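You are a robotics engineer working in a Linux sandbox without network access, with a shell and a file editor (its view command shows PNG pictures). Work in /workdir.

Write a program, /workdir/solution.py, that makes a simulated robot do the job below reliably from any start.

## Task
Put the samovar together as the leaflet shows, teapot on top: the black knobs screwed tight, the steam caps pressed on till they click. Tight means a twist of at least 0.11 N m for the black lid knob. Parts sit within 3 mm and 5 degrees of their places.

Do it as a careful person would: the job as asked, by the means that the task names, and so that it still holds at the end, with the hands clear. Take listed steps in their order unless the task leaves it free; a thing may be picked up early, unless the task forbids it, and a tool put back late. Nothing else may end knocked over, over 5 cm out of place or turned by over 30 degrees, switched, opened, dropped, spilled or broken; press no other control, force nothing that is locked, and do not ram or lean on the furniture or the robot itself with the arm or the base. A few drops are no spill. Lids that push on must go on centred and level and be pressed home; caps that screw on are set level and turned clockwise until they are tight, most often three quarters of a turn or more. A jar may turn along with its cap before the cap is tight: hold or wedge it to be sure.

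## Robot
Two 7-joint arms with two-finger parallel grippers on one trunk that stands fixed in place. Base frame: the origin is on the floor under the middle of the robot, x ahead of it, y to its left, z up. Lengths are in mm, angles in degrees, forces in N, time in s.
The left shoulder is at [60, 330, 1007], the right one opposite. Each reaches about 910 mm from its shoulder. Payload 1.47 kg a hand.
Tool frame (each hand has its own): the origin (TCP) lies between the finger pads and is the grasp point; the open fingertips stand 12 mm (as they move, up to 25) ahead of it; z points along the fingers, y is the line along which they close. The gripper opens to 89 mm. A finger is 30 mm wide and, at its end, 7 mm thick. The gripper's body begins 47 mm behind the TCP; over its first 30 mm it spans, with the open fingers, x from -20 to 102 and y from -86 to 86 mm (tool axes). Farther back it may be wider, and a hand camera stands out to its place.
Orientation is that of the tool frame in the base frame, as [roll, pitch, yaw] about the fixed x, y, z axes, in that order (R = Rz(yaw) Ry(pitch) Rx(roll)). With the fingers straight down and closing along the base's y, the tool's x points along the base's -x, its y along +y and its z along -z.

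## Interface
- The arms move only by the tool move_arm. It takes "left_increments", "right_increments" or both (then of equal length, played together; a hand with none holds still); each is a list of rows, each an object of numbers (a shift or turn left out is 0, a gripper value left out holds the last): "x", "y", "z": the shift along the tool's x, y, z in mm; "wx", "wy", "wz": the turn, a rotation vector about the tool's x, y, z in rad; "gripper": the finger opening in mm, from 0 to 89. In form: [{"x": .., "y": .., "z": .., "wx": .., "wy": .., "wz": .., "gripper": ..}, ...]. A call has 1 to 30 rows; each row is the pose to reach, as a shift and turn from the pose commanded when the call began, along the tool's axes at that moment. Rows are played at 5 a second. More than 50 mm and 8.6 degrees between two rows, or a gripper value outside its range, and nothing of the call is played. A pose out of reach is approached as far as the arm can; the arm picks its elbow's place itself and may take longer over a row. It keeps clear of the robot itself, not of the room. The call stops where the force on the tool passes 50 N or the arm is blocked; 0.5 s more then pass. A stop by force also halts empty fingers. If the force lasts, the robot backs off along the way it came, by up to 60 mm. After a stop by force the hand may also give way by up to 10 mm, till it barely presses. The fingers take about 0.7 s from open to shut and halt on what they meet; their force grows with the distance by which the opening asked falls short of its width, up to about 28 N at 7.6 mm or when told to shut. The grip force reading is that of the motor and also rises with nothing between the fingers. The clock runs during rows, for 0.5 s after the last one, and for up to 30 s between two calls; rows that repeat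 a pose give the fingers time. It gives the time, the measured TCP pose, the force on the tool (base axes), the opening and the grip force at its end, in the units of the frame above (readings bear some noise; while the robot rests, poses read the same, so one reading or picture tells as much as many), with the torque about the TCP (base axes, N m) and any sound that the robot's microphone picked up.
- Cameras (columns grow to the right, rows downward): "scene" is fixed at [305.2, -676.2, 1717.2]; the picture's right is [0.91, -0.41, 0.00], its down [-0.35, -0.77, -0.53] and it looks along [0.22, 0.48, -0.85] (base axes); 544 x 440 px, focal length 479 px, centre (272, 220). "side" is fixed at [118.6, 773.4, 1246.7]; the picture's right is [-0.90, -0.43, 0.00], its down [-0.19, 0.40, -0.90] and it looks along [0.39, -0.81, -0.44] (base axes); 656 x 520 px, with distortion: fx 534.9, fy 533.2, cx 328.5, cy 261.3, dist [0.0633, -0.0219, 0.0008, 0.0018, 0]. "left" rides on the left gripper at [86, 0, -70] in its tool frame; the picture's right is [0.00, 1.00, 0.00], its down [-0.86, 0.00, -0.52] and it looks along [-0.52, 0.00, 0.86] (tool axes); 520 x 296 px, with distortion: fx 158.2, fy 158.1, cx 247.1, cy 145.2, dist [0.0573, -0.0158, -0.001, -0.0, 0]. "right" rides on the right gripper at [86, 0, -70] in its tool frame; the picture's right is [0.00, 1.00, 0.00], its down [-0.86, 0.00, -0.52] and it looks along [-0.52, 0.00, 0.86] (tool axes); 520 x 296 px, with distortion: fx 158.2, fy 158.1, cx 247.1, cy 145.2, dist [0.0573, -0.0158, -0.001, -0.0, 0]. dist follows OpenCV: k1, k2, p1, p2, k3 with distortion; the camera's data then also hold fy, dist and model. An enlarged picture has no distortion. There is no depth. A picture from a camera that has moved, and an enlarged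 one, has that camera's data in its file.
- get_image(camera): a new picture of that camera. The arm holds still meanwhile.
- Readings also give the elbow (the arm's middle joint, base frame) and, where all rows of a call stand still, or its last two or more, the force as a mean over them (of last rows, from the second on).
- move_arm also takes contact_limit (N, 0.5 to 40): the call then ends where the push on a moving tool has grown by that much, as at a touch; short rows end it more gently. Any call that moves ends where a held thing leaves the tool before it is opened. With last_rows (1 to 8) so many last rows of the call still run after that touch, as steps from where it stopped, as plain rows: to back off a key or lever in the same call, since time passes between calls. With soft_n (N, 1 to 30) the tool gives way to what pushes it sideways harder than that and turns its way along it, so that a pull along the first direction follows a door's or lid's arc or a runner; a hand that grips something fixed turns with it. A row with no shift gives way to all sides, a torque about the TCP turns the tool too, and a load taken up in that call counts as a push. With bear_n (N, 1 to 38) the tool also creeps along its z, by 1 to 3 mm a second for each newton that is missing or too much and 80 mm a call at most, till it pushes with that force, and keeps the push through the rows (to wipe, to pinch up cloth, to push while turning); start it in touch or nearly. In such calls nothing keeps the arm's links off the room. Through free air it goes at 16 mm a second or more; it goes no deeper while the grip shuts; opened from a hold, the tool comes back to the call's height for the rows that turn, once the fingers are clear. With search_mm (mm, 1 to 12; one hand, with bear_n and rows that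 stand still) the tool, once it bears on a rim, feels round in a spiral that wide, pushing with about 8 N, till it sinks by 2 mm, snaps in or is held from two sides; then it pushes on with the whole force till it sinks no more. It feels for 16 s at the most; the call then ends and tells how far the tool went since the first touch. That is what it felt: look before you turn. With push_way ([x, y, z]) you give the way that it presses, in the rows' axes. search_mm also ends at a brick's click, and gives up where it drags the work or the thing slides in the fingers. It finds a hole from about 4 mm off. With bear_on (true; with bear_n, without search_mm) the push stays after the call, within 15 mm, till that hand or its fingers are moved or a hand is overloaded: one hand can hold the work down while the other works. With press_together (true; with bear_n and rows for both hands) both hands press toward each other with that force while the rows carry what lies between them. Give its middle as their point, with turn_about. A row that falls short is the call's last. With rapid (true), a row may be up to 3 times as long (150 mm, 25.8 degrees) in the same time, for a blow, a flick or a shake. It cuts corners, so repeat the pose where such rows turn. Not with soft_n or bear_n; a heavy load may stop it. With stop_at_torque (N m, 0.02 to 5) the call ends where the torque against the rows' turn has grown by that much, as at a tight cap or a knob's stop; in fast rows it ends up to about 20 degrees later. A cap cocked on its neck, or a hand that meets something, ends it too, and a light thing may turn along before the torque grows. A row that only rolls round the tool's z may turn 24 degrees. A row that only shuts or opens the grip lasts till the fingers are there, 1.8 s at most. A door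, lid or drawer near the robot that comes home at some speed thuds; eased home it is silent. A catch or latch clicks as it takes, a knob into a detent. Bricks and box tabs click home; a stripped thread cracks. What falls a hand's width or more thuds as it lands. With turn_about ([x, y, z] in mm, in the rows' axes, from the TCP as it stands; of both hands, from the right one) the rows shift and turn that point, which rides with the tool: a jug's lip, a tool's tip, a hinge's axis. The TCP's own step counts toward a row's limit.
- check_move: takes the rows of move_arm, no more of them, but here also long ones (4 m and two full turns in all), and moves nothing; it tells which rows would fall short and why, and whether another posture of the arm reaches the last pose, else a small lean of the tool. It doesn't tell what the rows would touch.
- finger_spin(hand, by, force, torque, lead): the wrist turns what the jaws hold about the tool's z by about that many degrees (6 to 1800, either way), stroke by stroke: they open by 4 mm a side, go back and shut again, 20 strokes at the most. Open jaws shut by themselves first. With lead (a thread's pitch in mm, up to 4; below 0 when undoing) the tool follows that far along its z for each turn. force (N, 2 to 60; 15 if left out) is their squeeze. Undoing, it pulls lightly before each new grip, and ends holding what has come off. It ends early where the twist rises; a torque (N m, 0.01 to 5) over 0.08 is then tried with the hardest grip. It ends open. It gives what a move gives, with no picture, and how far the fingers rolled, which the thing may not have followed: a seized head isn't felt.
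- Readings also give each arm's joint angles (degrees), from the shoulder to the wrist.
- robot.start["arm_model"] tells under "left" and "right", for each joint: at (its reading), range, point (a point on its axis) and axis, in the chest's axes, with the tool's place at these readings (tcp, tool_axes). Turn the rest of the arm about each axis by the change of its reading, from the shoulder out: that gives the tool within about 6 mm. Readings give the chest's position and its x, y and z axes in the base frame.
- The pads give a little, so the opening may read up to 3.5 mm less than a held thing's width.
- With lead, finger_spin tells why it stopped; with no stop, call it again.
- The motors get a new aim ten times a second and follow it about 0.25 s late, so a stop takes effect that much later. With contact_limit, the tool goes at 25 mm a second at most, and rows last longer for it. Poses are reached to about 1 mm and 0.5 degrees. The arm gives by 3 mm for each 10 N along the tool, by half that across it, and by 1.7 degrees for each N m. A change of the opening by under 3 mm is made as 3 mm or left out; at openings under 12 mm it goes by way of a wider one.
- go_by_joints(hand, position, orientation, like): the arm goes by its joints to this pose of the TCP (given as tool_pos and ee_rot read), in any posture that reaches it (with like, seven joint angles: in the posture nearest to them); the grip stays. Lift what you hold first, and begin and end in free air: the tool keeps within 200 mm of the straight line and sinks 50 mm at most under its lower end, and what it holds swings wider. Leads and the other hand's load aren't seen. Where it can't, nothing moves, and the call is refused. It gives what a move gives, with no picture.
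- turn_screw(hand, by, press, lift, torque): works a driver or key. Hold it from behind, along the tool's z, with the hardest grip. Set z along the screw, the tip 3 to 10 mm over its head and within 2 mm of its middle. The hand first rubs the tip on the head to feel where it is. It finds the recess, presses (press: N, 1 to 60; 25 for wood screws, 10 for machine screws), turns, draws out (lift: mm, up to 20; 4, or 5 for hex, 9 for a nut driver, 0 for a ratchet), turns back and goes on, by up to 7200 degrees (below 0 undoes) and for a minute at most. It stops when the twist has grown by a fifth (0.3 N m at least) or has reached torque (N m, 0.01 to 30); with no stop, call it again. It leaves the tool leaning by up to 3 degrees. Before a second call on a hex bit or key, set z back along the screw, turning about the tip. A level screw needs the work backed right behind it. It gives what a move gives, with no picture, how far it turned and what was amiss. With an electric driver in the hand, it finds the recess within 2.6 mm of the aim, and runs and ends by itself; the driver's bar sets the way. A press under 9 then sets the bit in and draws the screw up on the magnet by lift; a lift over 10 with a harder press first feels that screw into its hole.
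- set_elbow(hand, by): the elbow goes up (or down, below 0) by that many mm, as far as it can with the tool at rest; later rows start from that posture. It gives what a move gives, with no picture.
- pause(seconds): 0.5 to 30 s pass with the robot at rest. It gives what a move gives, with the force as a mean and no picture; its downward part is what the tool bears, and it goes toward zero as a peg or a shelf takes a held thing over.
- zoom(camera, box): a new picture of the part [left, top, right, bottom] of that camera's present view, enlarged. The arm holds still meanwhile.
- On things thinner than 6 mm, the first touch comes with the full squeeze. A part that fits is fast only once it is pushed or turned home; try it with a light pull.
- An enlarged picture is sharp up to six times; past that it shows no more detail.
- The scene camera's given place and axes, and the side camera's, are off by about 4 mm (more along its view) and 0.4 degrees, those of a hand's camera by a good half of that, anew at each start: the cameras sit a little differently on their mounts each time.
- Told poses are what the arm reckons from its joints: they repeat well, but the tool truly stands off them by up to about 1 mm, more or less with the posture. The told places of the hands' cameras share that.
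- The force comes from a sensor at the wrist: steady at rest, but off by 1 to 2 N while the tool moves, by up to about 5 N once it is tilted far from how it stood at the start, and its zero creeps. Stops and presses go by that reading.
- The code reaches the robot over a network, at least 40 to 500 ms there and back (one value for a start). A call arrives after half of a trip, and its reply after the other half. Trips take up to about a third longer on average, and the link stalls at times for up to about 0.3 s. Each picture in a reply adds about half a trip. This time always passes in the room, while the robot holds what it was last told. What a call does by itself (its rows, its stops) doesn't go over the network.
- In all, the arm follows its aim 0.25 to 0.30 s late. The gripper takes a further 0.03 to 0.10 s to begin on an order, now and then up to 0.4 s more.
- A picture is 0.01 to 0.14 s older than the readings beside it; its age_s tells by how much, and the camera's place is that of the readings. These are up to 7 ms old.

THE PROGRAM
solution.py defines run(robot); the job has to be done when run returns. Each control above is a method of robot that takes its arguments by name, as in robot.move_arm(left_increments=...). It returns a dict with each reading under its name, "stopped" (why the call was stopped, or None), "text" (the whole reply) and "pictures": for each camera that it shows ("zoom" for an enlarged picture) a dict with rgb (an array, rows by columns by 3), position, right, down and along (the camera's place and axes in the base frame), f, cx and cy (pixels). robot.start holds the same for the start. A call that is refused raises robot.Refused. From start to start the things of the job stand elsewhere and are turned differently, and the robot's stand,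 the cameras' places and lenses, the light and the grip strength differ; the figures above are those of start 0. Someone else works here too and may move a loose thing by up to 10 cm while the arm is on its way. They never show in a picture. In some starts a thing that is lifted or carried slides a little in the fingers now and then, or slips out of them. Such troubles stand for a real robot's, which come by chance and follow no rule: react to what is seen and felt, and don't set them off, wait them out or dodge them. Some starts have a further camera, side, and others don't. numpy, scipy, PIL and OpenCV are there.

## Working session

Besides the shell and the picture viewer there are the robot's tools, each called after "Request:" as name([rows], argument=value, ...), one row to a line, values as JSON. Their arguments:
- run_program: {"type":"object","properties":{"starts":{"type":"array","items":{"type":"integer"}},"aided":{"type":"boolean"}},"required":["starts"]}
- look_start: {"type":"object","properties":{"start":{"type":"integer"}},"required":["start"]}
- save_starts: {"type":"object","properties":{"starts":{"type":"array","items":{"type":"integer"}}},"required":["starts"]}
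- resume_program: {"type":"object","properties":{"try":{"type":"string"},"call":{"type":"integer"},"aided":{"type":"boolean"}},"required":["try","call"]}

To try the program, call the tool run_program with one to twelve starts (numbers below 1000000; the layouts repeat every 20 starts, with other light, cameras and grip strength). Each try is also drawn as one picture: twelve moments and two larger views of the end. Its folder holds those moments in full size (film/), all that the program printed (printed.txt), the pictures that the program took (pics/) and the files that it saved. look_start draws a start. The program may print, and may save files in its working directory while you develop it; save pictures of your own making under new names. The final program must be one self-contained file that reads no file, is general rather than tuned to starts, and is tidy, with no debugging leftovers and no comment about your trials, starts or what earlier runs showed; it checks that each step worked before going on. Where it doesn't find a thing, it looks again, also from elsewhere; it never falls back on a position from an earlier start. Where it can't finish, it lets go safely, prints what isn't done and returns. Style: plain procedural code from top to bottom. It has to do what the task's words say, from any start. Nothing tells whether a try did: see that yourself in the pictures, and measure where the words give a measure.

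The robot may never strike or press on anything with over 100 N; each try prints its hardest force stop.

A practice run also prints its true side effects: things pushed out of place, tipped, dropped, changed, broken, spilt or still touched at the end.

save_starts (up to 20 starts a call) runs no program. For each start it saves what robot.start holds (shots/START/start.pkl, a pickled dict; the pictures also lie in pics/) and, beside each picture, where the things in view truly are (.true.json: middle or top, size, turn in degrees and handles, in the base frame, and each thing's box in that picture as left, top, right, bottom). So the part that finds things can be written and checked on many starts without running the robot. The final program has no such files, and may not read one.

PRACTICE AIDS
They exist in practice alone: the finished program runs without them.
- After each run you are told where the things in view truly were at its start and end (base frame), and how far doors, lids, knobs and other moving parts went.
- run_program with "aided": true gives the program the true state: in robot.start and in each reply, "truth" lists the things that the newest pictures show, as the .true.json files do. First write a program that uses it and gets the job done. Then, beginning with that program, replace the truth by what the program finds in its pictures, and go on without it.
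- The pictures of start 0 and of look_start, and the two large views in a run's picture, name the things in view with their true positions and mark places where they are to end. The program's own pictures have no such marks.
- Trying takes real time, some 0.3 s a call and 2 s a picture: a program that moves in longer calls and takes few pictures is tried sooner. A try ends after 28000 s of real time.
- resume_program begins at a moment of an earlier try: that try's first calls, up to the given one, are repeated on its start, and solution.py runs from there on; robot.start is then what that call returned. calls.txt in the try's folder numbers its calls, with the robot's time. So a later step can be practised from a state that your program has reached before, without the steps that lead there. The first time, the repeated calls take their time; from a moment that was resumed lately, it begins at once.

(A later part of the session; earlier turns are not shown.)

```bash
cd /workdir; cat dev/h_work.py dev/i_fasten.py
```

```text
# ---------------------------------------------------------------- taking and putting

NUDGES = ((0, 0), (0, 0), (0, 1), (0, -1), (1, 0), (-1, 0), (1.4, 1.4), (-1.4, -1.4), (1.4, -1.4), (-1.4, 1.4))


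def spin_freedom(thing):
    return 0 if SYMMETRY[thing.name] == ROUND and lean(thing.pose) < 10 else 4


def locate(arm, thing):
    """Look closely at a thing that is about to be taken and correct its pose. Tells whether it was there."""
    view, cover = look_at(arm, place(thing.pose, CLOUDS[thing.name]), 16), screens(arm, thing)
    lying = lean(thing.pose) > 10
    freedom = (3, 3, 4, 3, 3) if aloft(thing.name, thing.pose) else (6, 6, 1.5, 4, 4) if lying else (6, 6, 0.3, 0, 0)
    pose, share = fit(view, SHAPES[thing.name], thing.pose, (*freedom, spin_freedom(thing)), cover, 14)
    pose = true_spin(view, thing.name, pose, cover)
    there = share > (0.55 if thing.seated else 0.45) and length(difference(thing.pose, pose)[3:]) < 20
    if there:
        thing.pose = pose
    return there


def check_hold(arm):
    """See how the load sits between the fingers. Tells whether it could be made out there."""
    name, pose = arm.load.name, arm.pose @ arm.hold
    view, cover = look_at(arm, place(pose, CLOUDS[name]), 12), screens(arm, arm.load)
    about = arm.pose @ shift(*place(arm.hold, arm.grip.contact))
    best, best_share = pose, 0.38
    for swing, reach in ((0, 9), (0, 0), (8, 9), (-8, 9), (18, 9), (-18, 9)):
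        guess = about @ turn(y=swing) @ inverse(about) @ pose
        found, share = fit(view, SHAPES[name], guess, (2, 0.5, 2, 0.7, 4, 2), cover, reach, about)
        if share > best_share:
            best, best_share = found, share
        if share > 0.58:
            break
    if best is not pose:
        arm.hold = inverse(arm.pose) @ true_spin(view, name, best, cover)
    return best is not pose


def take(move):
    """Go to a thing and close the fingers on it."""
    def miss(reason):
        arm.shunned.append(arm.aim)
        thing.missing, thing.seated = True, False
        raise Trouble(reason)

    arm, thing, grip = move.arm, move.thing, move.grip
    thing.pose, arm.grip = move.end if thing.seated else move.start, grip
    if wound(arm):
        park(arm)
    travel(arm, thing.pose @ grip.over, grip.wide)
    if not locate(arm, thing):
        miss("it is not where it was")
    arm.way_out = [thing.pose @ grip.near, thing.pose @ grip.over]
    glide(arm, *arm.way_out[::-1])
    if play(arm, [thing.pose @ grip.pose] * 2, contact_limit=3)["stopped"]:
        miss("the fingers met something")
    fingers(arm, 0)
    if not grip.least < arm.opening < grip.width + 3:
        miss("the fingers did not close on it")
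    arm.hold, arm.shut = inverse(arm.pose) @ thing.pose, arm.opening
    arm.hold[1, 3] -= place(arm.hold, grip.contact)[1]


def lift(arm, thing, tool):
    """Draw the load away from where it stood; off the samovar, go on up until it is clear of that."""
    arm.load, arm.knocked, arm.way_out, thing.seated = thing, False, [tool], False
    cloud, balls = place(tool @ arm.hold, CLOUDS[thing.name]), scenery(thing)
    beside = balls[cKDTree(cloud[:, :2]).query(balls[:, :2])[0] < 5, 2]
    rise = beside.max(initial=0) + 12 - cloud[:, 2].min()
    if rise > 0 and thing.pose[2, 3] > cell.table + 60:
        arm.way_out.append(raised(tool, rise))
    glide(arm, *arm.way_out)
    arm.way_out = arm.way_out[-1:]
    check_hold(arm)


def let_go(arm):
    """Open the fingers and draw the hand back."""
    if arm.load:
        arm.load.pose, arm.load = arm.pose @ arm.hold, None
    arm.way_out = [backed(arm.aim, length(arm.grip.near[:3, 3] - arm.grip.pose[:3, 3]) + 25)]
    fingers(arm, arm.grip.slack)
    glide(arm, *arm.way_out)


def set_down(arm, pose):
    """Put the load on the table."""
    thing = arm.load
    travel(arm, raised(pose, LIFT) @ inverse(arm.hold))
    if check_hold(arm):
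        glide(arm, raised(pose, 15) @ inverse(arm.hold))
    play(arm, [raised(pose, -8) @ inverse(arm.hold)], 5, contact_limit=2)
    let_go(arm)
    upright = shift(*thing.pose[:3, 3]) @ turn(z=bearing(thing.pose[:3, 0]))
    thing.pose = resting(thing.name, upright if lean(thing.pose) < 20 else thing.pose)


def sight(arm, goal):
    """Look at the parts that are to take the load and correct their poses. Gives the correction."""
    guides = [thing for thing in cell.things if thing.fitted and thing.name in goal.guides]
    about = shift(*goal.mouth)
    solids = [item for thing in guides for item in posed(SHAPES[thing.name], inverse(about) @ thing.pose)]
    view, cover = look_at(arm, place(about, ring(goal.span, 0, 10)), 6), screens(arm, *guides)
    if "lid" in goal.guides:
        body, share = fit(view, solids[:1], about, (2, 2, 1.5, 0, 0, 0), cover + posed(solids[1:], about), 5)
        turned = fit_spin(view, solids, body, cover, (0, -2.5, 2.5, -5, 5))
        pose = body if turned is None else turned
    else:
        pose, share = fit(view, solids, about, (2, 2, 0.6, 0, 0, float(goal.name == "pan")), cover, 5)
    if share < 0.35:
        raise Trouble("the samovar is not where it was")
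    drift = pose @ inverse(about)
    for thing in cell.things:
        if thing.fitted and (thing.name in goal.guides or "boiler" in goal.guides):
            thing.pose = raised(drift @ thing.pose, goal.mouth[2] - pose[2, 3])
    goal.mouth = np.r_[pose[:2, 3], goal.mouth[2]]
    return drift


def inward(goal, seat):
    """A small shift from a seat toward the chimney's axis, so that the play of stacked parts does not add up."""
    if not goal.play:
        return np.zeros(2)
    offset = np.mean([fitted(name).pose[:2, 3] for name in ("tube", "lid", "crown")], axis=0) - seat[:2, 3]
    return offset * min(0.6, goal.play / max(length(offset), 1e-6))


def steady_force(arm):
    order("pause", seconds=0.5)
    return arm.force


def caught(arm, goal, hanging):
    """Whether the load has caught and lifts what it went into. If so, it is lowered until it no longer does."""
    for count in range(12):
        if (hanging - steady_force(arm)) @ goal.way < 0.9:
            break
        play(arm, [drawn_out(goal, arm.aim, -1.5)] * 2)
    return count > 0


def slide_home(arm, goal, seat):
    """Line the load up before its seat and slide it in; where it catches, look again and try a little to the side.
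    Gives the seat as it was seen."""
    def tool(distance, aside=(0, 0)):
        across = np.column_stack([AHEAD, np.cross(goal.way, AHEAD)]) @ (aside + inward(goal, seat))
        return shift(*across) @ drawn_out(goal, seat, distance) @ inverse(arm.hold)

    def shortfall():
        return ((arm.pose @ arm.hold)[:3, 3] - seat[:3, 3]) @ goal.way

    height, cell.heard = seat[2, 3], ""
    travel(arm, peeking(goal, tool(goal.entry + 15)))
    for nudge in NUDGES:
        seat = sight(arm, goal) @ raised(seat, height - seat[2, 3])
        if goal.peek:
            glide(arm, tool(goal.entry + 15))
        if not check_hold(arm):
            raise Trouble("it is not in the fingers as it should be")
        arm.way_out = [tool(goal.entry + 15, nudge)]
        glide(arm, tool(goal.entry + 8, nudge), tool(goal.entry + 3, nudge))
        hanging = steady_force(arm)
        for force in (4, 8):
            play(arm, [tool(-goal.beyond, nudge)], 8, contact_limit=force)
            if arm.opening < 3:
                raise Trouble("it left the fingers")
            if caught(arm, goal, hanging):
                return seat
            if not -1.5 < shortfall() < goal.near:
                check_hold(arm)
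            if shortfall() < goal.near or "snap" in cell.heard:
                return seat
            if shortfall() > goal.entry - 4:
                break
        glide(arm, drawn_out(goal, arm.aim, 4))
        if caught(arm, goal, hanging):
            return seat
        clear = drawn_out(goal, arm.aim, goal.entry + 15 - shortfall())
        glide(arm, clear, peeking(goal, clear))
    raise Trouble("it does not slide home")


def seen_pose(arm, thing):
    """How a part that has been let go sits in its seat."""
    view, cover = look_at(arm, place(thing.pose, CLOUDS[thing.name])), screens(arm, thing)
    pose, share = fit(view, SHAPES[thing.name], thing.pose, (2, 2, 1.5, 1, 1, spin_freedom(thing)), cover, 5)
    if share < 0.4:
        raise Trouble("it is not to be seen in its seat")
    return true_spin(view, thing.name, pose, cover)


def inspect(arm, thing):
    """Check a part in its seat and note where it came to rest; knobs and caps have no play on the lid."""
    error = difference(thing.pose, seen_pose(arm, thing))
    if length(error[:2]) > 3.5 or abs(error[2]) > 2.5 or length(error[3:]) > 4:
        raise Trouble("it does not sit right")
    if thing.name not in ("knob", "cap"):
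        thing.pose = moved(thing.pose, error * [1, 1, 0, 0, 0, 1])


# ---------------------------------------------------------------- screwing and pressing

TIGHT = 0.16
PITCH = 1.0


def swing_room(arm, point, sense):
    """How far the hand can swing round a knob one way before the fingers get near the chimney."""
    cloud = np.vstack([place(thing.pose, surface(SHAPES[thing.name], 2)) for thing in others() if thing.fitted])
    near = cloud[np.linalg.norm(cloud - point, axis=1) < 110]
    balls = np.column_stack([near, np.zeros(len(near))])
    for angle in range(4, 68, 4):
        poses = [raised(swung(arm.aim, point, sense * angle), height) for height in (0, -3)]
        if any(strain(arm, pose) == np.inf or arm_gap(arm, pose, opening, balls) < 2
               for pose in poses for opening in (arm.grip.width, arm.grip.slack)):
            break
    return sense * (angle - 4)


def screw_tight(arm):
    """Turn the knob in the fingers clockwise, stroke by stroke, until the wrist feels that it is tight: against
    what it felt before the stroke, and against what it feels there once the fingers are open."""
    def stroke(start, end, press):
        angles = np.linspace(start, end, int(abs(end - start) / 8) + 2)[1:]
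        depths = press + (turned + (start - angles).clip(0)) * PITCH / 360
        return [swung(raised(middle, -depth), point, each) for each, depth in zip(angles, depths)]

    def twist():
        return arm.torque[2] + np.cross(arm.pose[:3, 3] - point, arm.force)[2] / 1000

    middle, point = arm.pose, (arm.pose @ arm.hold)[:3, 3]
    first, last = swing_room(arm, point, 1), swing_room(arm, point, -1)
    angle, turned, careful, unloaded = 0.0, 0.0, 0, twist()
    while turned < 1500 and first - last > 10:
        if careful > 0:
            play(arm, stroke(angle, angle - 3, 0) * 2)
            careful -= 1
        elif play(arm, stroke(angle, last, 0.4), stop_at_torque=0.06)["stopped"]:
            careful = 3
        now, loaded = difference(middle, arm.pose)[5], twist()
        angle, turned = now, turned + angle - now
        if loaded - unloaded > 0.05:
            careful = 3
        if loaded - unloaded >= TIGHT or angle - last < 2:
            fingers(arm, arm.grip.slack)
            if loaded - max(unloaded, twist() - 0.02) >= TIGHT:
                return
            glide(arm, *stroke(angle, first, 0))
            angle, unloaded = first, twist()
            fingers(arm, 0)
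            if abs(arm.opening - arm.grip.width) > 4:
                raise Trouble("it left the fingers")
    raise Trouble("it does not get tight")


def square_lid(arm, goal):
    """Tightening a knob turns the lid a little: lead it back by that knob."""
    lid = fitted("lid")
    for _ in range(4):
        fingers(arm, arm.grip.slack)
        sight(arm, goal)
        angle = np.clip(wrap(bearing(cell.boiler.pose[:3, 0]) - bearing(lid.pose[:3, 0]), 180), -6, 6)
        if abs(angle) < 0.8:
            return
        back = swung(np.eye(4), lid.pose[:3, 3], angle)
        fingers(arm, 0)
        play(arm, [back @ arm.aim] * 3, contact_limit=10)
        for thing in cell.things:
            if thing.fitted and thing.name in goal.guides:
                thing.pose = back @ thing.pose


def fasten_knob(arm, knob, goal):
    screw_tight(arm)
    knob.fitted = True
    try:
        square_lid(arm, goal)
    finally:
        knob.fitted = False


def fasten_cap(arm, cap, goal):
    """Press the cap in the fingers until it clicks; failing that, press it with the shut fingertips."""
    for depth in (9, 14):
        if "snap" not in cell.heard:
            play(arm, [raised(cap.pose, -depth) @ inverse(arm.hold)], 1.5, contact_limit=24)
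            play(arm, [raised(arm.pose, 1)])
    if "snap" not in cell.heard:
        let_go(arm)
        top = place(cap.pose, (0, 0, HEIGHTS["cap"]))
        touch = shift(*top - place(arm.aim, (0, 0, fingertip(0)))) @ arm.aim
        glide(arm, raised(touch, 16), opening=0)
        play(arm, [raised(touch, -12)], 2, contact_limit=26)
        glide(arm, raised(touch, 8))
    if "snap" not in cell.heard and seen_pose(arm, cap)[2, 3] > cap.pose[2, 3] + 0.7:
        raise Trouble("it does not click")


def fasten_pan(arm, pan, goal):
    """The boiler gives way easily: let the pan settle, see how far it really is in, and push it on."""
    for _ in range(4):
        fingers(arm, arm.grip.slack)
        sight(arm, goal)
        pan.pose = goal_of(goal.step).pose
        short = (seen_pose(arm, pan)[:3, 3] - pan.pose[:3, 3]) @ goal.way
        if short < 1:
            return
        fingers(arm, 0)
        play(arm, [drawn_out(goal, arm.aim, -short - 1.5)] * 2, contact_limit=5)
```

```bash
cd /workdir; cat dev/d_arm.py
```

```text
# ---------------------------------------------------------------- the arms

TABLE_HEIGHT, TABLE_SIZE = 740.0, np.array([600, 1200])
AHEAD, UP = np.array([1.0, 0.0, 0.0]), np.array([0.0, 0.0, 1.0])
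UPPER_ARM, FOREARM, WRIST_OFFSET, HAND_LENGTH = 297.7, 351.2, 76.0, 247.0
SHORTEST, LONGEST = 215.0, 638.0
WIDEST = 89.0
EASY_JOINTS = [-50, -25, 0, 115, 0, 88, 0]

cell = SimpleNamespace()


class Trouble(Exception):
    """A step did not go as planned."""


def downward(azimuth, tilt=0.0):
    """The fingers down, the camera toward the azimuth; a positive tilt raises the camera."""
    return turn(z=azimuth) @ turn(x=180) @ turn(y=tilt)


def fingertip(opening):
    return float(np.interp(opening, [0, 15, 30, 50, 70, 89], [24.5, 25.6, 25.2, 23.0, 18.8, 12.4]))


def note(reply):
    for hand, arm in cell.arms.items():
        arm.pose = shift(*reply[hand + "_tool_pos"])
        arm.pose[:3, :3] = Rotation.from_euler("xyz", reply[hand + "_ee_rot"], degrees=True).as_matrix()
        arm.opening, arm.joints = reply[hand + "_opening"], np.array(reply[hand + "_joint angles"], float)
        arm.force = np.array(reply.get(hand + "_mean force", reply[hand + "_contact_force"]), float)
        arm.torque, arm.elbow = np.array(reply[hand + "_torque"], float), reply[hand + "_elbow"]
    cell.heard += str(reply.get("heard") or "")
    return reply


def order(control, **arguments):
    try:
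        return note(getattr(cell.robot, control)(**arguments))
    except cell.robot.Refused as refusal:
        raise Trouble(f"the robot refused a move: {refusal}") from None


def between(start, end, stride=40.0, angle=8.0):
    step = difference(start, end)
    count = max(1, int(np.ceil(max(length(step[:3]) / stride, length(step[3:]) / angle))))
    return [moved(start, step * (index + 1) / count) for index in range(count)]


def play(arm, corners, stride=40.0, opening=None, **options):
    """Send the tool straight from pose to pose, until something stops it. Gives the last reply."""
    poses = [pose for start, end in zip([arm.aim] + corners, corners) for pose in between(start, end, stride)]
    for first in range(0, len(poses), 20):
        rows = []
        for pose in poses[first:first + 20]:
            step = difference(np.eye(4), inverse(arm.aim) @ pose)
            rows.append(dict(zip(("x", "y", "z", "wx", "wy", "wz"), np.r_[step[:3], np.radians(step[3:])].tolist())))
            if opening is not None:
                rows[-1]["gripper"] = float(opening)
        reply = order("move_arm", **{arm.hand + "_increments": rows}, **options)
        miss = difference(pose, arm.pose)
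        if reply["stopped"] or abs(miss).max() > 15:
            arm.aim = arm.pose
            break
        if "contact_limit" in options:
            arm.aim = pose
        else:
            arm.aim = moved(pose, 0.4 * miss) if abs(miss).max() < 1.2 else arm.pose
    return reply


def glide(arm, *corners, **options):
    """A move through free air."""
    reply = play(arm, [*corners, corners[-1]], **options)
    if not reply["stopped"] and 1.5 < abs(difference(corners[-1], arm.pose)).max() < 15:
        reply = play(arm, [corners[-1]] * 2)
    if reply["stopped"]:
        arm.knocked = "force" in reply["stopped"]
        raise Trouble(reply["stopped"].split(";")[0])
    if abs(difference(corners[-1], arm.pose)).max() > 4:
        arm.shunned.append(corners[-1])
        raise Trouble(f"the {arm.hand} hand fell short")


def fingers(arm, opening):
    order("move_arm", **{arm.hand + "_increments": [{"gripper": float(min(opening, WIDEST))}]})


# ---------------------------------------------------------------- reach and room

def square_to(axis, vector):
    """The direction of a vector's part at right angles to an axis."""
    part = vector - (vector @ axis) * axis
    return part / length(part)


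def posture(arm, pose):
    """The wrist's distance from the shoulder, its roll and bend, and places along the wrist and forearm."""
    axis = pose[:3, 2]
    flange = pose[:3, 3] - HAND_LENGTH * axis
    side = square_to(axis, flange - arm.shoulder)
    wrist = flange - WRIST_OFFSET * side
    span = length(wrist - arm.shoulder)
    way = (wrist - arm.shoulder) / span
    along = (UPPER_ARM ** 2 - FOREARM ** 2 + span ** 2) / (2 * span)
    elbow = arm.shoulder + along * way + np.sqrt(max(UPPER_ARM ** 2 - along ** 2, 0)) * square_to(way, UP)
    roll = np.degrees(np.arccos(np.clip(side @ pose[:3, 0], -1, 1)))
    bend = np.degrees(np.arctan2((wrist - elbow) @ side, (wrist - elbow) @ axis))
    return span, roll, bend, np.vstack([flange, np.linspace(wrist, elbow, 8)])


def body_gap(arm, pose, joints):
    """How far places along an arm, and its camera, are from the other arm's shoulder."""
    other = arm.shoulder * (1, -1, 1)
    return min(np.linalg.norm(joints - other, axis=1).min() - 200, length(place(pose, (93, 0, -85)) - other) - 155)


def strain(arm, pose):
    """What a pose costs the arm: nothing in the middle of its range, endless outside it."""
    span, roll, bend, joints = posture(arm, pose)
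    across, gap = -arm.side * pose[1, 3], body_gap(arm, pose, joints)
    if not SHORTEST <= span <= LONGEST or roll > 163 or bend < 5 or pose[0, 3] < 170 or gap < 20:
        return np.inf
    failed = any(length(pose[:3, 3] - other[:3, 3]) < 50 and abs(pose - other)[:3, :3].max() < 0.35
                 for other in arm.shunned)
    return (max(span - 570, 290 - span, 0) / 12 + max(roll - 130, 0) / 6 + max(35 - bend, 0) / 5
            + max(across - 100, 0) / 15 + max(80 - gap, 0) / 6 + 30 * failed)


def hand_boxes(opening):
    """The gripper in the tool frame, as boxes (x, y and z from and to) and how far each is rounded out."""
    tip, half = fingertip(opening), opening / 2
    finger = [(-15, 15, half, half + 7, tip - 40, tip, 0),
              (-8, 8, half + 7, half + 12, tip - 40, tip - 9, 0),
              (-18, 18, half + 2, half + 24, tip - 56, tip - 38, 0),
              (-8, 8, 12, min(88, half + 54), -92, tip - 52, 0)]
    body = [(-24, 24, -56, 56, -80, -47, 0), (-38, 38, -45, 45, -155, -80, 0), (-57, -30, -20, 20, -120, -80, 0),
            (38, 85, -20, 20, -130, -90, 0), (93, 93, -12, 12, -85, -85, 20), (0, 0, 0, 0, -255, -190, 45)]
    return np.array(finger + [(a, b, -d, -c, *rest) for a, b, c, d, *rest in finger] + body, float)


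def box_gap(pose, boxes, balls):
    """How far the boxes at a pose are from the nearest of the balls (x, y, z, radius), up to 30 mm."""
    low, high, rounding = boxes[:, 0:6:2], boxes[:, 1:6:2], boxes[:, 6]
    local = (balls[:, :3] - pose[:3, 3]) @ pose[:3, :3]
    near = ((local > low.min(0) - 50) & (local < high.max(0) + 50)).all(1)
    beyond = np.maximum(low - local[near, None], local[near, None] - high)
    gaps = np.linalg.norm(beyond.clip(0), axis=2) + beyond.max(2).clip(None, 0) - rounding - balls[near, 3:]
    return gaps.min(initial=30.0)


def extent(pose, boxes, way):
    """How far along a direction the boxes at a pose reach."""
    local = way @ pose[:3, :3]
    return way @ pose[:3, 3] + (np.maximum(boxes[:, 0:6:2] * local, boxes[:, 1:6:2] * local).sum(1) + boxes[:, 6]).max()


def from_edge(point):
    """How far inside the table's outline a point is."""
    return np.minimum(point[:2] - cell.top[0], cell.top[1] - point[:2]).min()


def table_gap(pose, boxes):
    """How far the boxes are from the table's top and from the wall behind it."""
    return min(-extent(pose, boxes, -UP) - cell.table, cell.top[1, 0] + 15 - extent(pose, boxes, AHEAD))


def part_box(name):
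    return np.r_[np.column_stack([CLOUDS[name].min(0), CLOUDS[name].max(0)]).ravel(), 0][None]


def balls_of(name, pose, radius=0.0):
    return np.column_stack([place(pose, CLOUDS[name]), np.full(len(CLOUDS[name]), radius)])


def others(*without):
    return [thing for thing in cell.things if thing.pose is not None and all(thing is not each for each in without)]


def fitted(name):
    return next(thing for thing in cell.things if thing.name == name and thing.fitted)


def scenery(*without):
    """Small balls all over what stands about; larger ones where its place is known less well."""
    balls = [balls_of(thing.name, thing.pose, 0 if thing.fitted else 6) for thing in others(*without)]
    return np.vstack(balls + [np.zeros((1, 4))])


def arm_gap(arm, pose, opening, balls):
    joints = posture(arm, pose)[3]
    tall = balls[balls[:, 2] > joints[:, 2].min() - 100]
    forearm = np.linalg.norm(tall[:, None, :3] - joints, axis=2).min(initial=200) - 62
    return min(box_gap(pose, hand_boxes(opening), balls), forearm, body_gap(arm, pose, joints))


def free_gap(arm, pose, opening, balls):
    """How far the arm and its load are from the table and the balls. The higher a load is carried, the farther it
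    should keep from the table's edge."""
    gaps = [arm_gap(arm, pose, opening, balls), table_gap(pose, hand_boxes(opening))]
    if arm.load:
        box = part_box(arm.load.name)
        gaps += [box_gap(pose @ arm.hold, box, balls), table_gap(pose @ arm.hold, box)]
        lack = 0.65 * (-extent(pose @ arm.hold, box, -UP) - cell.table) - from_edge(pose[:3, 3])
        gaps += [10 - min(lack / 150, 1)] if lack > 0 else []
    return min(gaps)


# ---------------------------------------------------------------- travelling

# Steps aside at the ends of a route: back along the tool, outward, round the shoulder and up.
SIDESTEPS = ((0, 0, 0, 0), (45, 0, 0, 35), (0, -70, 0, 10), (0, 0, 9, 10), (0, 0, -9, 10), (0, 60, 0, 10),
             (60, 0, 0, 0), (0, 0, 3.5, 5), (0, 0, -3.5, 5))


def to_polar(arm, pose):
    """Distance and heading from the shoulder, height, and the tool's spin and lean as seen from there."""
    offset = pose[:3, 3] - arm.shoulder
    local = turn(z=-bearing(offset)) @ pose @ turn(x=180)
    swing = np.cross(UP, local[:3, 2])
    swing *= lean(local) / max(length(swing), 1e-9)
    return np.r_[length(offset[:2]), bearing(offset), pose[2, 3], bearing((turn(*-swing) @ local)[:3, 0]), swing[:2]]


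def from_polar(arm, values):
    """The pose for such values, drawn in or pushed out to where the arm reaches."""
    distance, heading, height, spin = values[:4]
    for _ in range(6):
        pose = (shift(*arm.shoulder[:2], height) @ turn(z=heading) @ shift(x=distance) @ turn(*values[4:])
                @ downward(spin))
        span = posture(arm, pose)[0]
        if SHORTEST <= span <= LONGEST:
            break
        distance += np.clip(span, SHORTEST + 2, LONGEST - 2) - span
    return pose


def late_rise(start, end, distance):
    """Two corners that keep a load low until it is within a distance of the end."""
    far = length([end[0] - start[0], np.radians(end[1] - start[1]) * end[0]])
    foot = end + (start - end) * distance / max(far, distance)
    return [np.r_[foot[:2], height, foot[3:]] for height in (start[2], end[2])]


def routes(arm, goal, sidesteps):
    """Ways to a goal round the shoulder, with a step aside at each end: the low ones first, then higher ones and
    ones nearer the robot."""
    ends = np.array([to_polar(arm, pose) for pose in (arm.pose, goal)])
    aside = np.array([to_polar(arm, backed(pose, back)) + (*step, 0, 0, 0)
                      for pose, (back, *step) in zip((arm.pose, goal), sidesteps)])
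    roll = arm.joints[6] * arm.side
    ends[0, 3] = roll + wrap(ends[0, 3] - roll)
    aside[:, 3] = ends[:, 3] + wrap(aside[:, 3] - ends[:, 3])
    lowest = aside[:, 2].min()
    for height in [lowest] + [level for level in cell.table + np.arange(110, 520, 45) if level > lowest + 15]:
        shapes = [(distance, 0, 0) for distance in (np.inf, 480, 340)]
        if arm.load and aside[1, 2] > height + 30:
            shapes = [*product((np.inf, 480), (180, 130), (0, 30, 65)), shapes[0]]
        for distance, late, above in shapes:
            over = [np.r_[end[:2], max(end[2] + more, height), end[3:]] for end, more in zip(aside, (0, above))]
            near = [np.r_[min(end[0], distance), end[1:]] for end in over]
            rise = late_rise(*near, late) if late else []
            corners = [ends[0], aside[0], over[0], near[0], *rise, near[1], over[1], aside[1], ends[1]]
            poses = []
            for start, end in zip(corners, corners[1:]):
                step = end - start
                far = length([step[0], np.radians(step[1]) * max(start[0], end[0]), step[2]])
                count = int(np.ceil(max(far / 32, length([step[1] + step[3], *step[4:]]) / 7) - 0.01))
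                poses += [from_polar(arm, start + step * (index + 1) / count) for index in range(count)]
            yield poses[:-1] + [goal]


def free_route(arm, goal, opening):
    """The first route that keeps well clear of everything, or else the one that keeps clearest."""
    def gap_at(pose):
        key = pose.round(2).tobytes()
        if key not in known:
            known[key] = free_gap(arm, pose, opening, balls) if posture(arm, pose)[0] < LONGEST + 3 else -np.inf
        return known[key]

    balls, known = scenery(arm.load), {}
    wanted = min(25, *(free_gap(arm, end, opening, balls) - 1 for end in (arm.pose, goal)))
    best, best_gap = None, min(wanted, 4) - 3
    for sidesteps in sorted(product(SIDESTEPS, repeat=2), key=lambda pair: sum(map(any, pair))):
        for poses in routes(arm, goal, sidesteps):
            gap = wanted
            for pose in poses[:-1]:
                gap = min(gap, gap_at(pose))
                if gap <= best_gap:
                    break
            if gap > best_gap:
                best, best_gap = poses, gap
            if gap == wanted:
                return best
        if best_gap >= min(wanted - 2, 9):
            break
    if best is None:
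        arm.shunned.append(goal)
        raise Trouble(f"there is no free way for the {arm.hand} hand")
    return best


def raise_elbow(arm):
    """Left to itself the elbow sinks as the tool turns sideways, and the forearm then sweeps low over the table."""
    lack = posture(arm, arm.pose)[3][-1, 2] - arm.elbow[2]
    if lack > 30:
        order("set_elbow", hand=arm.hand, by=float(lack))


def travel(arm, goal, opening=None):
    """Bring the tool to a pose; the other arm makes room first."""
    if cell.working and cell.working is not arm:
        park(cell.working)
    cell.working, arm.way_out = arm, None
    route, done = free_route(arm, goal, max(arm.opening, opening or 0)), 0
    for index in range(len(route)):
        sideways = lean(route[index]) < 140
        if index + 1 == len(route) or sideways and index - done >= 4:
            glide(arm, *route[done:index + 1], opening=opening)
            done = index + 1
            if sideways:
                raise_elbow(arm)


def wound(arm):
    return abs(arm.joints[2]) > 40


def unwind(arm):
    """Set the elbow upright again. Tells whether the arm found a way."""
    angles = Rotation.from_matrix(arm.pose[:3, :3]).as_euler("xyz", degrees=True)
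    try:
        order("go_by_joints", hand=arm.hand, position=arm.pose[:3, 3].tolist(), orientation=angles.tolist(),
              like=EASY_JOINTS)
    except Trouble:
        return False
    arm.aim = arm.pose
    return True


def park(arm):
    """Take the hand out to the side, with the arm in an easy posture."""
    for distance, heading in ((380, 50), (440, 40), (400, 60)):
        travel(arm, from_polar(arm, np.array([distance, heading * arm.side, cell.table + 360, 0, 0, 0])))
        if not wound(arm) or unwind(arm):
            break
    cell.working = None
```

```bash
cd /workdir; cat dev/a_geo.py dev/b_parts.py
```

```text
from itertools import islice, product
from types import SimpleNamespace

import cv2
import numpy as np
from scipy import ndimage
from scipy.optimize import least_squares
from scipy.spatial import cKDTree
from scipy.spatial.transform import Rotation


# ---------------------------------------------------------------- poses (4 x 4, mm, degrees)

def shift(x=0.0, y=0.0, z=0.0):
    pose = np.eye(4)
    pose[:3, 3] = x, y, z
    return pose


def turn(x=0.0, y=0.0, z=0.0):
    pose = np.eye(4)
    pose[:3, :3] = Rotation.from_rotvec([x, y, z], degrees=True).as_matrix()
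    return pose


def inverse(pose):
    return np.linalg.inv(pose)


def place(pose, points):
    return np.asarray(points, float) @ pose[:3, :3].T + pose[:3, 3]


def moved(pose, step):
    """The pose shifted by step[:3] and turned about its own origin by step[3:], in the outer axes."""
    result = turn(*step[3:]) @ pose
    result[:3, 3] = pose[:3, 3] + step[:3]
    return result


def raised(pose, height):
    return shift(z=height) @ pose


def backed(pose, distance):
    return pose @ shift(z=-distance)


def swung(pose, point, angle):
    """The pose turned about the upright axis through a point."""
    return shift(*point) @ turn(z=angle) @ shift(*-point) @ pose


def difference(start, end):
    """The step that takes start to end."""
    rotation = Rotation.from_matrix(end[:3, :3] @ start[:3, :3].T).as_rotvec(degrees=True)
    return np.r_[end[:3, 3] - start[:3, 3], rotation]


def wrap(angle, period=360.0):
    return (angle + period / 2) % period - period / 2


def bearing(vector):
    return np.degrees(np.arctan2(vector[1], vector[0]))


def lean(pose):
    return np.degrees(np.arccos(np.clip(pose[2, 2], -1, 1)))


def length(vector):
    return float(np.linalg.norm(vector))


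# ---------------------------------------------------------------- solids

GRID = 5


def solid(outline, depth, at, colour):
    """An anticlockwise outline, spun about z (depth None) or drawn out along z over depth."""
    outline = np.array(outline, float)
    corner = outline.min(0) - 1
    size = np.ceil((outline.max(0) + 1 - corner) * GRID).astype(int)
    filled = np.zeros(size[::-1], np.uint8)
    cv2.fillPoly(filled, [np.round(((outline - corner) * GRID - 0.5) * 16).astype(np.int32)], 1, shift=4)
    return {"outline": outline, "depth": depth, "at": np.eye(4) if at is None else at,
            "colour": colour, "corner": corner, "filled": filled > 0}


def lathe(colour, outline, at=None):
    return solid(outline, None, at, colour)


def prism(colour, outline, low, high, at=None):
    return solid(outline, (low, high), at, colour)


def block(colour, x, y, z, at=None):
    return prism(colour, [(x[0], y[0]), (x[1], y[0]), (x[1], y[1]), (x[0], y[1])], *z, at)


def rods(colour, path, radius):
    result = []
    for start, end in zip(np.array(path[:-1], float), np.array(path[1:], float)):
        span = length(end - start)
        at = shift(*start) @ turn(z=bearing(end - start)) @ turn(y=np.degrees(np.arccos((end - start)[2] / span)))
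        result.append(lathe(colour, [(0, 0), (radius, 0), (radius, span), (0, span)], at))
        result[-1]["open ends"] = True
    return result


def posed(solids, pose):
    return [dict(item, at=pose @ item["at"]) for item in solids]


def inside(item, points):
    """Which of the points, given in the solid's own frame, lie in it."""
    if item["depth"] is None:
        first, second, within = np.hypot(points[..., 0], points[..., 1]), points[..., 2], True
    else:
        first, second = points[..., 0], points[..., 1]
        within = (points[..., 2] > item["depth"][0]) & (points[..., 2] < item["depth"][1])
    rows, columns = item["filled"].shape
    column = np.clip((first - item["corner"][0]) * GRID, 0, columns - 1).astype(int)
    row = np.clip((second - item["corner"][1]) * GRID, 0, rows - 1).astype(int)
    return item["filled"][row, column] & within


def bounds(item):
    low, high = item["outline"].min(0), item["outline"].max(0)
    if item["depth"] is None:
        return np.array([-high[0], -high[0], low[1]]), np.array([high[0], high[0], high[1]])
    return np.r_[low, item["depth"][0]], np.r_[high, item["depth"][1]]


def hidden(solids, points, eye):
    """Which points the solids hide from the eye."""
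    result = np.zeros(len(points), bool)
    for item in solids:
        back = inverse(item["at"])
        start = place(back, points)
        way = place(back, eye) - start
        span = np.linalg.norm(way, axis=1)
        way = way / span[:, None] + 1e-9
        low, high = bounds(item)
        enter = np.minimum((low - start) / way, (high - start) / way).max(1).clip(0.7)
        leave = np.minimum(np.maximum((low - start) / way, (high - start) / way).min(1), span)
        rays = np.flatnonzero((leave > enter) & ~result)
        if len(rays):
            steps = np.linspace(0, 1, int((leave - enter)[rays].max() / 0.8) + 2)
            along = enter[rays, None] + (leave - enter)[rays, None] * steps
            result[rays] = inside(item, start[rays, None] + along[..., None] * way[rays, None]).any(1)
    return result


def stretch(start, end, spacing):
    count = max(1, int(round(length(end - start) / spacing)))
    return start + (end - start) * ((np.arange(count) + 0.5) / count)[:, None]


def ring(radius, height, spacing):
    angles = np.linspace(0, 2 * np.pi, max(8, int(2 * np.pi * radius / spacing)), endpoint=False)
    return np.column_stack([radius * np.cos(angles), radius * np.sin(angles), np.full(len(angles), height)])


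def outward(outline):
    sides = np.roll(outline, -1, axis=0) - outline
    return np.column_stack([sides[:, 1], -sides[:, 0]]) / np.linalg.norm(sides, axis=1)[:, None]


def lathe_edges(item, eye, spacing):
    outline, normals = item["outline"], outward(item["outline"])
    for index, (radius, height) in enumerate(outline):
        before, after = normals[index - 1], normals[index]
        if radius > 0 and not item.get("open ends"):
            points = ring(radius, height, spacing)
            radial = points * [1, 1, 0] / radius
            first, second = radial * before[0] + [0, 0, before[1]], radial * after[0] + [0, 0, after[1]]
            facing = [((eye - points) * normal).sum(1) > 0 for normal in (first, second)]
            keep = (facing[0] | facing[1]) if before @ after < 0.82 else (facing[0] ^ facing[1])
            yield points[keep], np.cross([0, 0, 1], radial)[keep], (first + second)[keep]
        next_radius, next_height = outline[(index + 1) % len(outline)]
        if after[0] > 0.05:
            cosine = (radius - after[1] * (eye[2] - height) / after[0]) / max(length(eye[:2]), 1e-6)
            for side in (1, -1) if abs(cosine) < 1 else ():
                angle = np.arctan2(eye[1], eye[0]) + side * np.arccos(cosine)
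                radial = np.array([np.cos(angle), np.sin(angle), 0])
                start, end = radial * radius + [0, 0, height], radial * next_radius + [0, 0, next_height]
                yield stretch(start, end, spacing), end - start, radial * after[0] + [0, 0, after[1]]


def prism_edges(item, spacing):
    outline, normals = item["outline"], outward(item["outline"])
    for index, corner in enumerate(outline):
        start, end = np.r_[corner, item["depth"][0]], np.r_[corner, item["depth"][1]]
        yield stretch(start, end, spacing), end - start, np.r_[normals[index - 1] + normals[index], 0]
        for height, side in zip(item["depth"], (-1, 1)):
            start, end = np.r_[corner, height], np.r_[outline[(index + 1) % len(outline)], height]
            yield stretch(start, end, spacing), end - start, np.r_[normals[index], side]


def visible_edges(solids, eye, spacing, screens=()):
    """Points on the edges and outlines that the eye sees, and the edges' directions there."""
    points, ways, lifted = [], [], []
    for item in solids:
        spun = item["depth"] is None
        own_eye = place(inverse(item["at"]), eye)
        for spots, way, out in lathe_edges(item, own_eye, spacing) if spun else prism_edges(item, spacing):
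            out = out / np.linalg.norm(out, axis=-1, keepdims=True)
            way = way / np.linalg.norm(way, axis=-1, keepdims=True)
            points.append(place(item["at"], spots))
            lifted.append(place(item["at"], spots + 0.4 * out))
            ways.append(np.broadcast_to(way, spots.shape) @ item["at"][:3, :3].T)
    points, ways, lifted = np.vstack(points), np.vstack(ways), np.vstack(lifted)
    seen = ~hidden(list(solids) + list(screens), lifted, eye)
    return points[seen], ways[seen]


def surface(solids, spacing):
    """Points spread over the solids' surfaces."""
    points = []
    for item in solids:
        outline = item["outline"]
        rim = np.vstack([outline] + [stretch(a, b, spacing) for a, b in zip(outline, np.roll(outline, -1, axis=0))])
        if item["depth"] is None:
            spots = [ring(radius, height, spacing) for radius, height in rim if radius > 0]
        else:
            low, high = item["depth"]
            heights = np.linspace(low, high, int((high - low) / spacing) + 2)
            spots = [np.column_stack([rim, np.full(len(rim), height)]) for height in heights]
        points.append(place(item["at"], np.vstack(spots)))
    return np.vstack(points)


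# ---------------------------------------------------------------- the parts; z = 0 is where each stands

ALONG_X = turn(y=90)
UPRIGHT_XZ = turn(x=90)

TAP_AT = shift(-107.9, 0, 0)
STUDS = [shift(0, 48, 0), shift(0, -48, 0)]
VENTS = [shift(48, 0, 0), shift(-48, 0, 0)]

BOILER = [
    lathe("brass", [(0, 36.5), (42, 36.5), (29, 45.5), (29, 58.5), (48, 65), (62.5, 79), (71.3, 99), (72, 120),
                    (70.5, 145), (63.8, 171), (65, 172), (65, 175), (61.3, 175), (60.4, 172), (67, 145), (67, 99),
                    (62, 85), (48, 73), (35, 70), (24.5, 70), (24.5, 100), (28.5, 109.7), (25.9, 109.7), (22.4, 103),
                    (22.4, 70), (0, 70)]),
    lathe("brass", [(0, 67.5), (8, 67.5), (11.9, 71.4), (11.9, 99.4), (8.9, 99.4), (7.3, 97.8), (7.3, 75.2),
                    (0, 75.2)], TAP_AT),
    *rods("brass", [(-74, 0, 85.5), (-97, 0, 85.5)], 6.9),
    *rods("brass", [(-119, 0, 85.5), (-133, 0, 84.5), (-138.6, 0, 78.3), (-141, 0, 61)], 4.9),
    block("brass", (-54.3, 54.3), (-54.3, 54.3), (32.6, 36.5)),
    block("brass", (-54.3, 54.3), (-54.3, 54.3), (9.5, 12.6)),
    block("brass", (-52.8, -25.9), (-52.8, 52.8), (12.6, 32.6)),
    block("brass", (25.9, 52.8), (-52.8, 52.8), (12.6, 32.6)),
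    *[item for x in (44, -44) for y in (44, -44) for item in rods("brass", [(x, y, 0), (x, y, 9.5)], 7)],
    *[item for side in (90, -90) for item in rods("brown", [(-21, side, 149), (21, side, 149)], 7)],
]

SHAPES = {
    "boiler": BOILER,
    "plug": [lathe("brass", [(0, 0), (5.6, 0), (6.9, 1.3), (6.9, 24), (11, 24), (11, 26.8), (5, 29), (0, 29)]),
             prism("black", [(-4.5, 28.6), (4.5, 28.6), (16.6, 37.6), (18, 49.8), (9, 57.8), (-9, 57.8), (-18, 49.8),
                             (-16.6, 37.6)], -4.9, 4.9, UPRIGHT_XZ)],
    "pan": [block("black", (-63.8, 18.4), (-25.3, 25.3), (0, 2.1)),
            block("black", (-63.8, 18.4), (-25.3, -23.4), (2.1, 18.2)),
            block("black", (-63.8, 18.4), (23.4, 25.3), (2.1, 18.2)),
            block("black", (-63.8, -61.5), (-23.4, 23.4), (2.1, 18.2)),
            block("brass", (18.4, 21.3), (-29.8, 29.8), (0, 18.7)),
            *rods("brass", [(21.3, 0, 9.6), (43.4, 0, 9.6)], 3.7),
            lathe("black", [(0, 43.4), (5.8, 43.4), (8.2, 46.6), (8.2, 61.4), (5.6, 64.3), (0, 64.3)],
                  shift(z=9.6) @ ALONG_X)],
    "tube": [lathe("copper", [(20.6, 0), (21.85, 0), (21.85, 145), (20.6, 145)])],
    "basket": [lathe("black", [(0, 0), (15.8, 0), (18.6, 3), (18.6, 100.2), (21.4, 100.2), (21.4, 112.1),
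                               (16.8, 112.1), (16.8, 3), (0, 3)])],
    "lid": [lathe("brass", [(55, 0), (57.4, 0), (57.4, 7), (65.9, 7), (65.9, 9), (48, 10.5), (26.9, 11), (25.9, 30),
                            (22.3, 30), (22.3, 8.3), (55, 7)]),
            *[lathe("steel", [(0, 10), (3, 10), (3, 19.8), (1.9, 21.2), (0, 21.2)], at) for at in STUDS],
            *[lathe("brass", [(0, 10), (4, 10), (4, 17.9), (2.9, 19.1), (0, 19.1)], at) for at in VENTS]],
    "knob": [lathe("black", [(0, 0), (6.9, 0), (6.9, 10.8), (11.5, 13.8), (11.5, 23.8), (8, 26.8), (0, 26.8)])],
    "cap": [lathe("copper", [(0, 0), (8, 0), (8, 11.7), (3.7, 14.8), (0, 14.8)])],
    "crown": [lathe("brass", [(22.3, 0), (25.9, 0), (25.9, 28), (35.7, 35.6), (42.5, 49.9), (38.9, 49.9),
                              (30.9, 40.9), (30.9, 36), (22.3, 36)])],
    "teapot": [lathe("green", [(0, 0), (28.8, 0), (28.8, 6.2), (37.6, 14.2), (41.2, 24), (41.1, 33), (37, 43.8),
                               (27.5, 52.9), (27.5, 62.9), (25.2, 62.9), (25.2, 49), (0, 49)]),
               *rods("green", [(42, 0, 25), (54.2, 0, 32.7)], 6),
               *rods("green", [(54.2, 0, 32.7), (58.6, 0, 47.1)], 4.9),
               *rods("green", [(58.6, 0, 47.1), (67.6, 0, 57)], 3.7),
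               *rods("green", [(-36, 0, 45.6), (-55.9, 0, 49.7), (-63.5, 0, 45.2), (-65.5, 0, 37), (-63.7, 0, 29.6),
                               (-58.6, 0, 25.9), (-43, 0, 22)], 3.8)],
    "strainer": [lathe("steel", [(0, 0), (19, 0), (23.2, 4.9), (23.2, 33.9), (26.45, 33.9), (26.45, 43.9),
                                 (21.8, 43.9), (21, 5), (0, 2)])],
    "teapot lid": [lathe("green", [(0, 0), (19.2, 0), (20.5, 6.8), (26.4, 6.8), (26.4, 8.8), (18, 11), (5.1, 13.5),
                                   (0, 13.5)]),
                   lathe("black", [(0, 13.5), (5.1, 13.5), (7.95, 17.7), (7.95, 26.7), (5, 29.7), (0, 29.7)])],
    "ring": [lathe("brown", [(7, 0), (21, 0), (21, 16), (7, 16)])],
    "leaflet": [prism("paper", [(0, 0), (190, 0), (185, 265)], -210, 210, UPRIGHT_XZ)],
}

CLOUDS = {name: surface(solids, 12 if name == "leaflet" else 5) for name, solids in SHAPES.items()}
HEIGHTS = {name: cloud[:, 2].max() for name, cloud in CLOUDS.items()}

# A thing looks the same after 1 / symmetry of a turn.
ROUND = 24
SYMMETRY = dict.fromkeys(SHAPES, ROUND) | {"boiler": 1, "pan": 1, "teapot": 1, "leaflet": 1, "plug": 2, "lid": 2}
```

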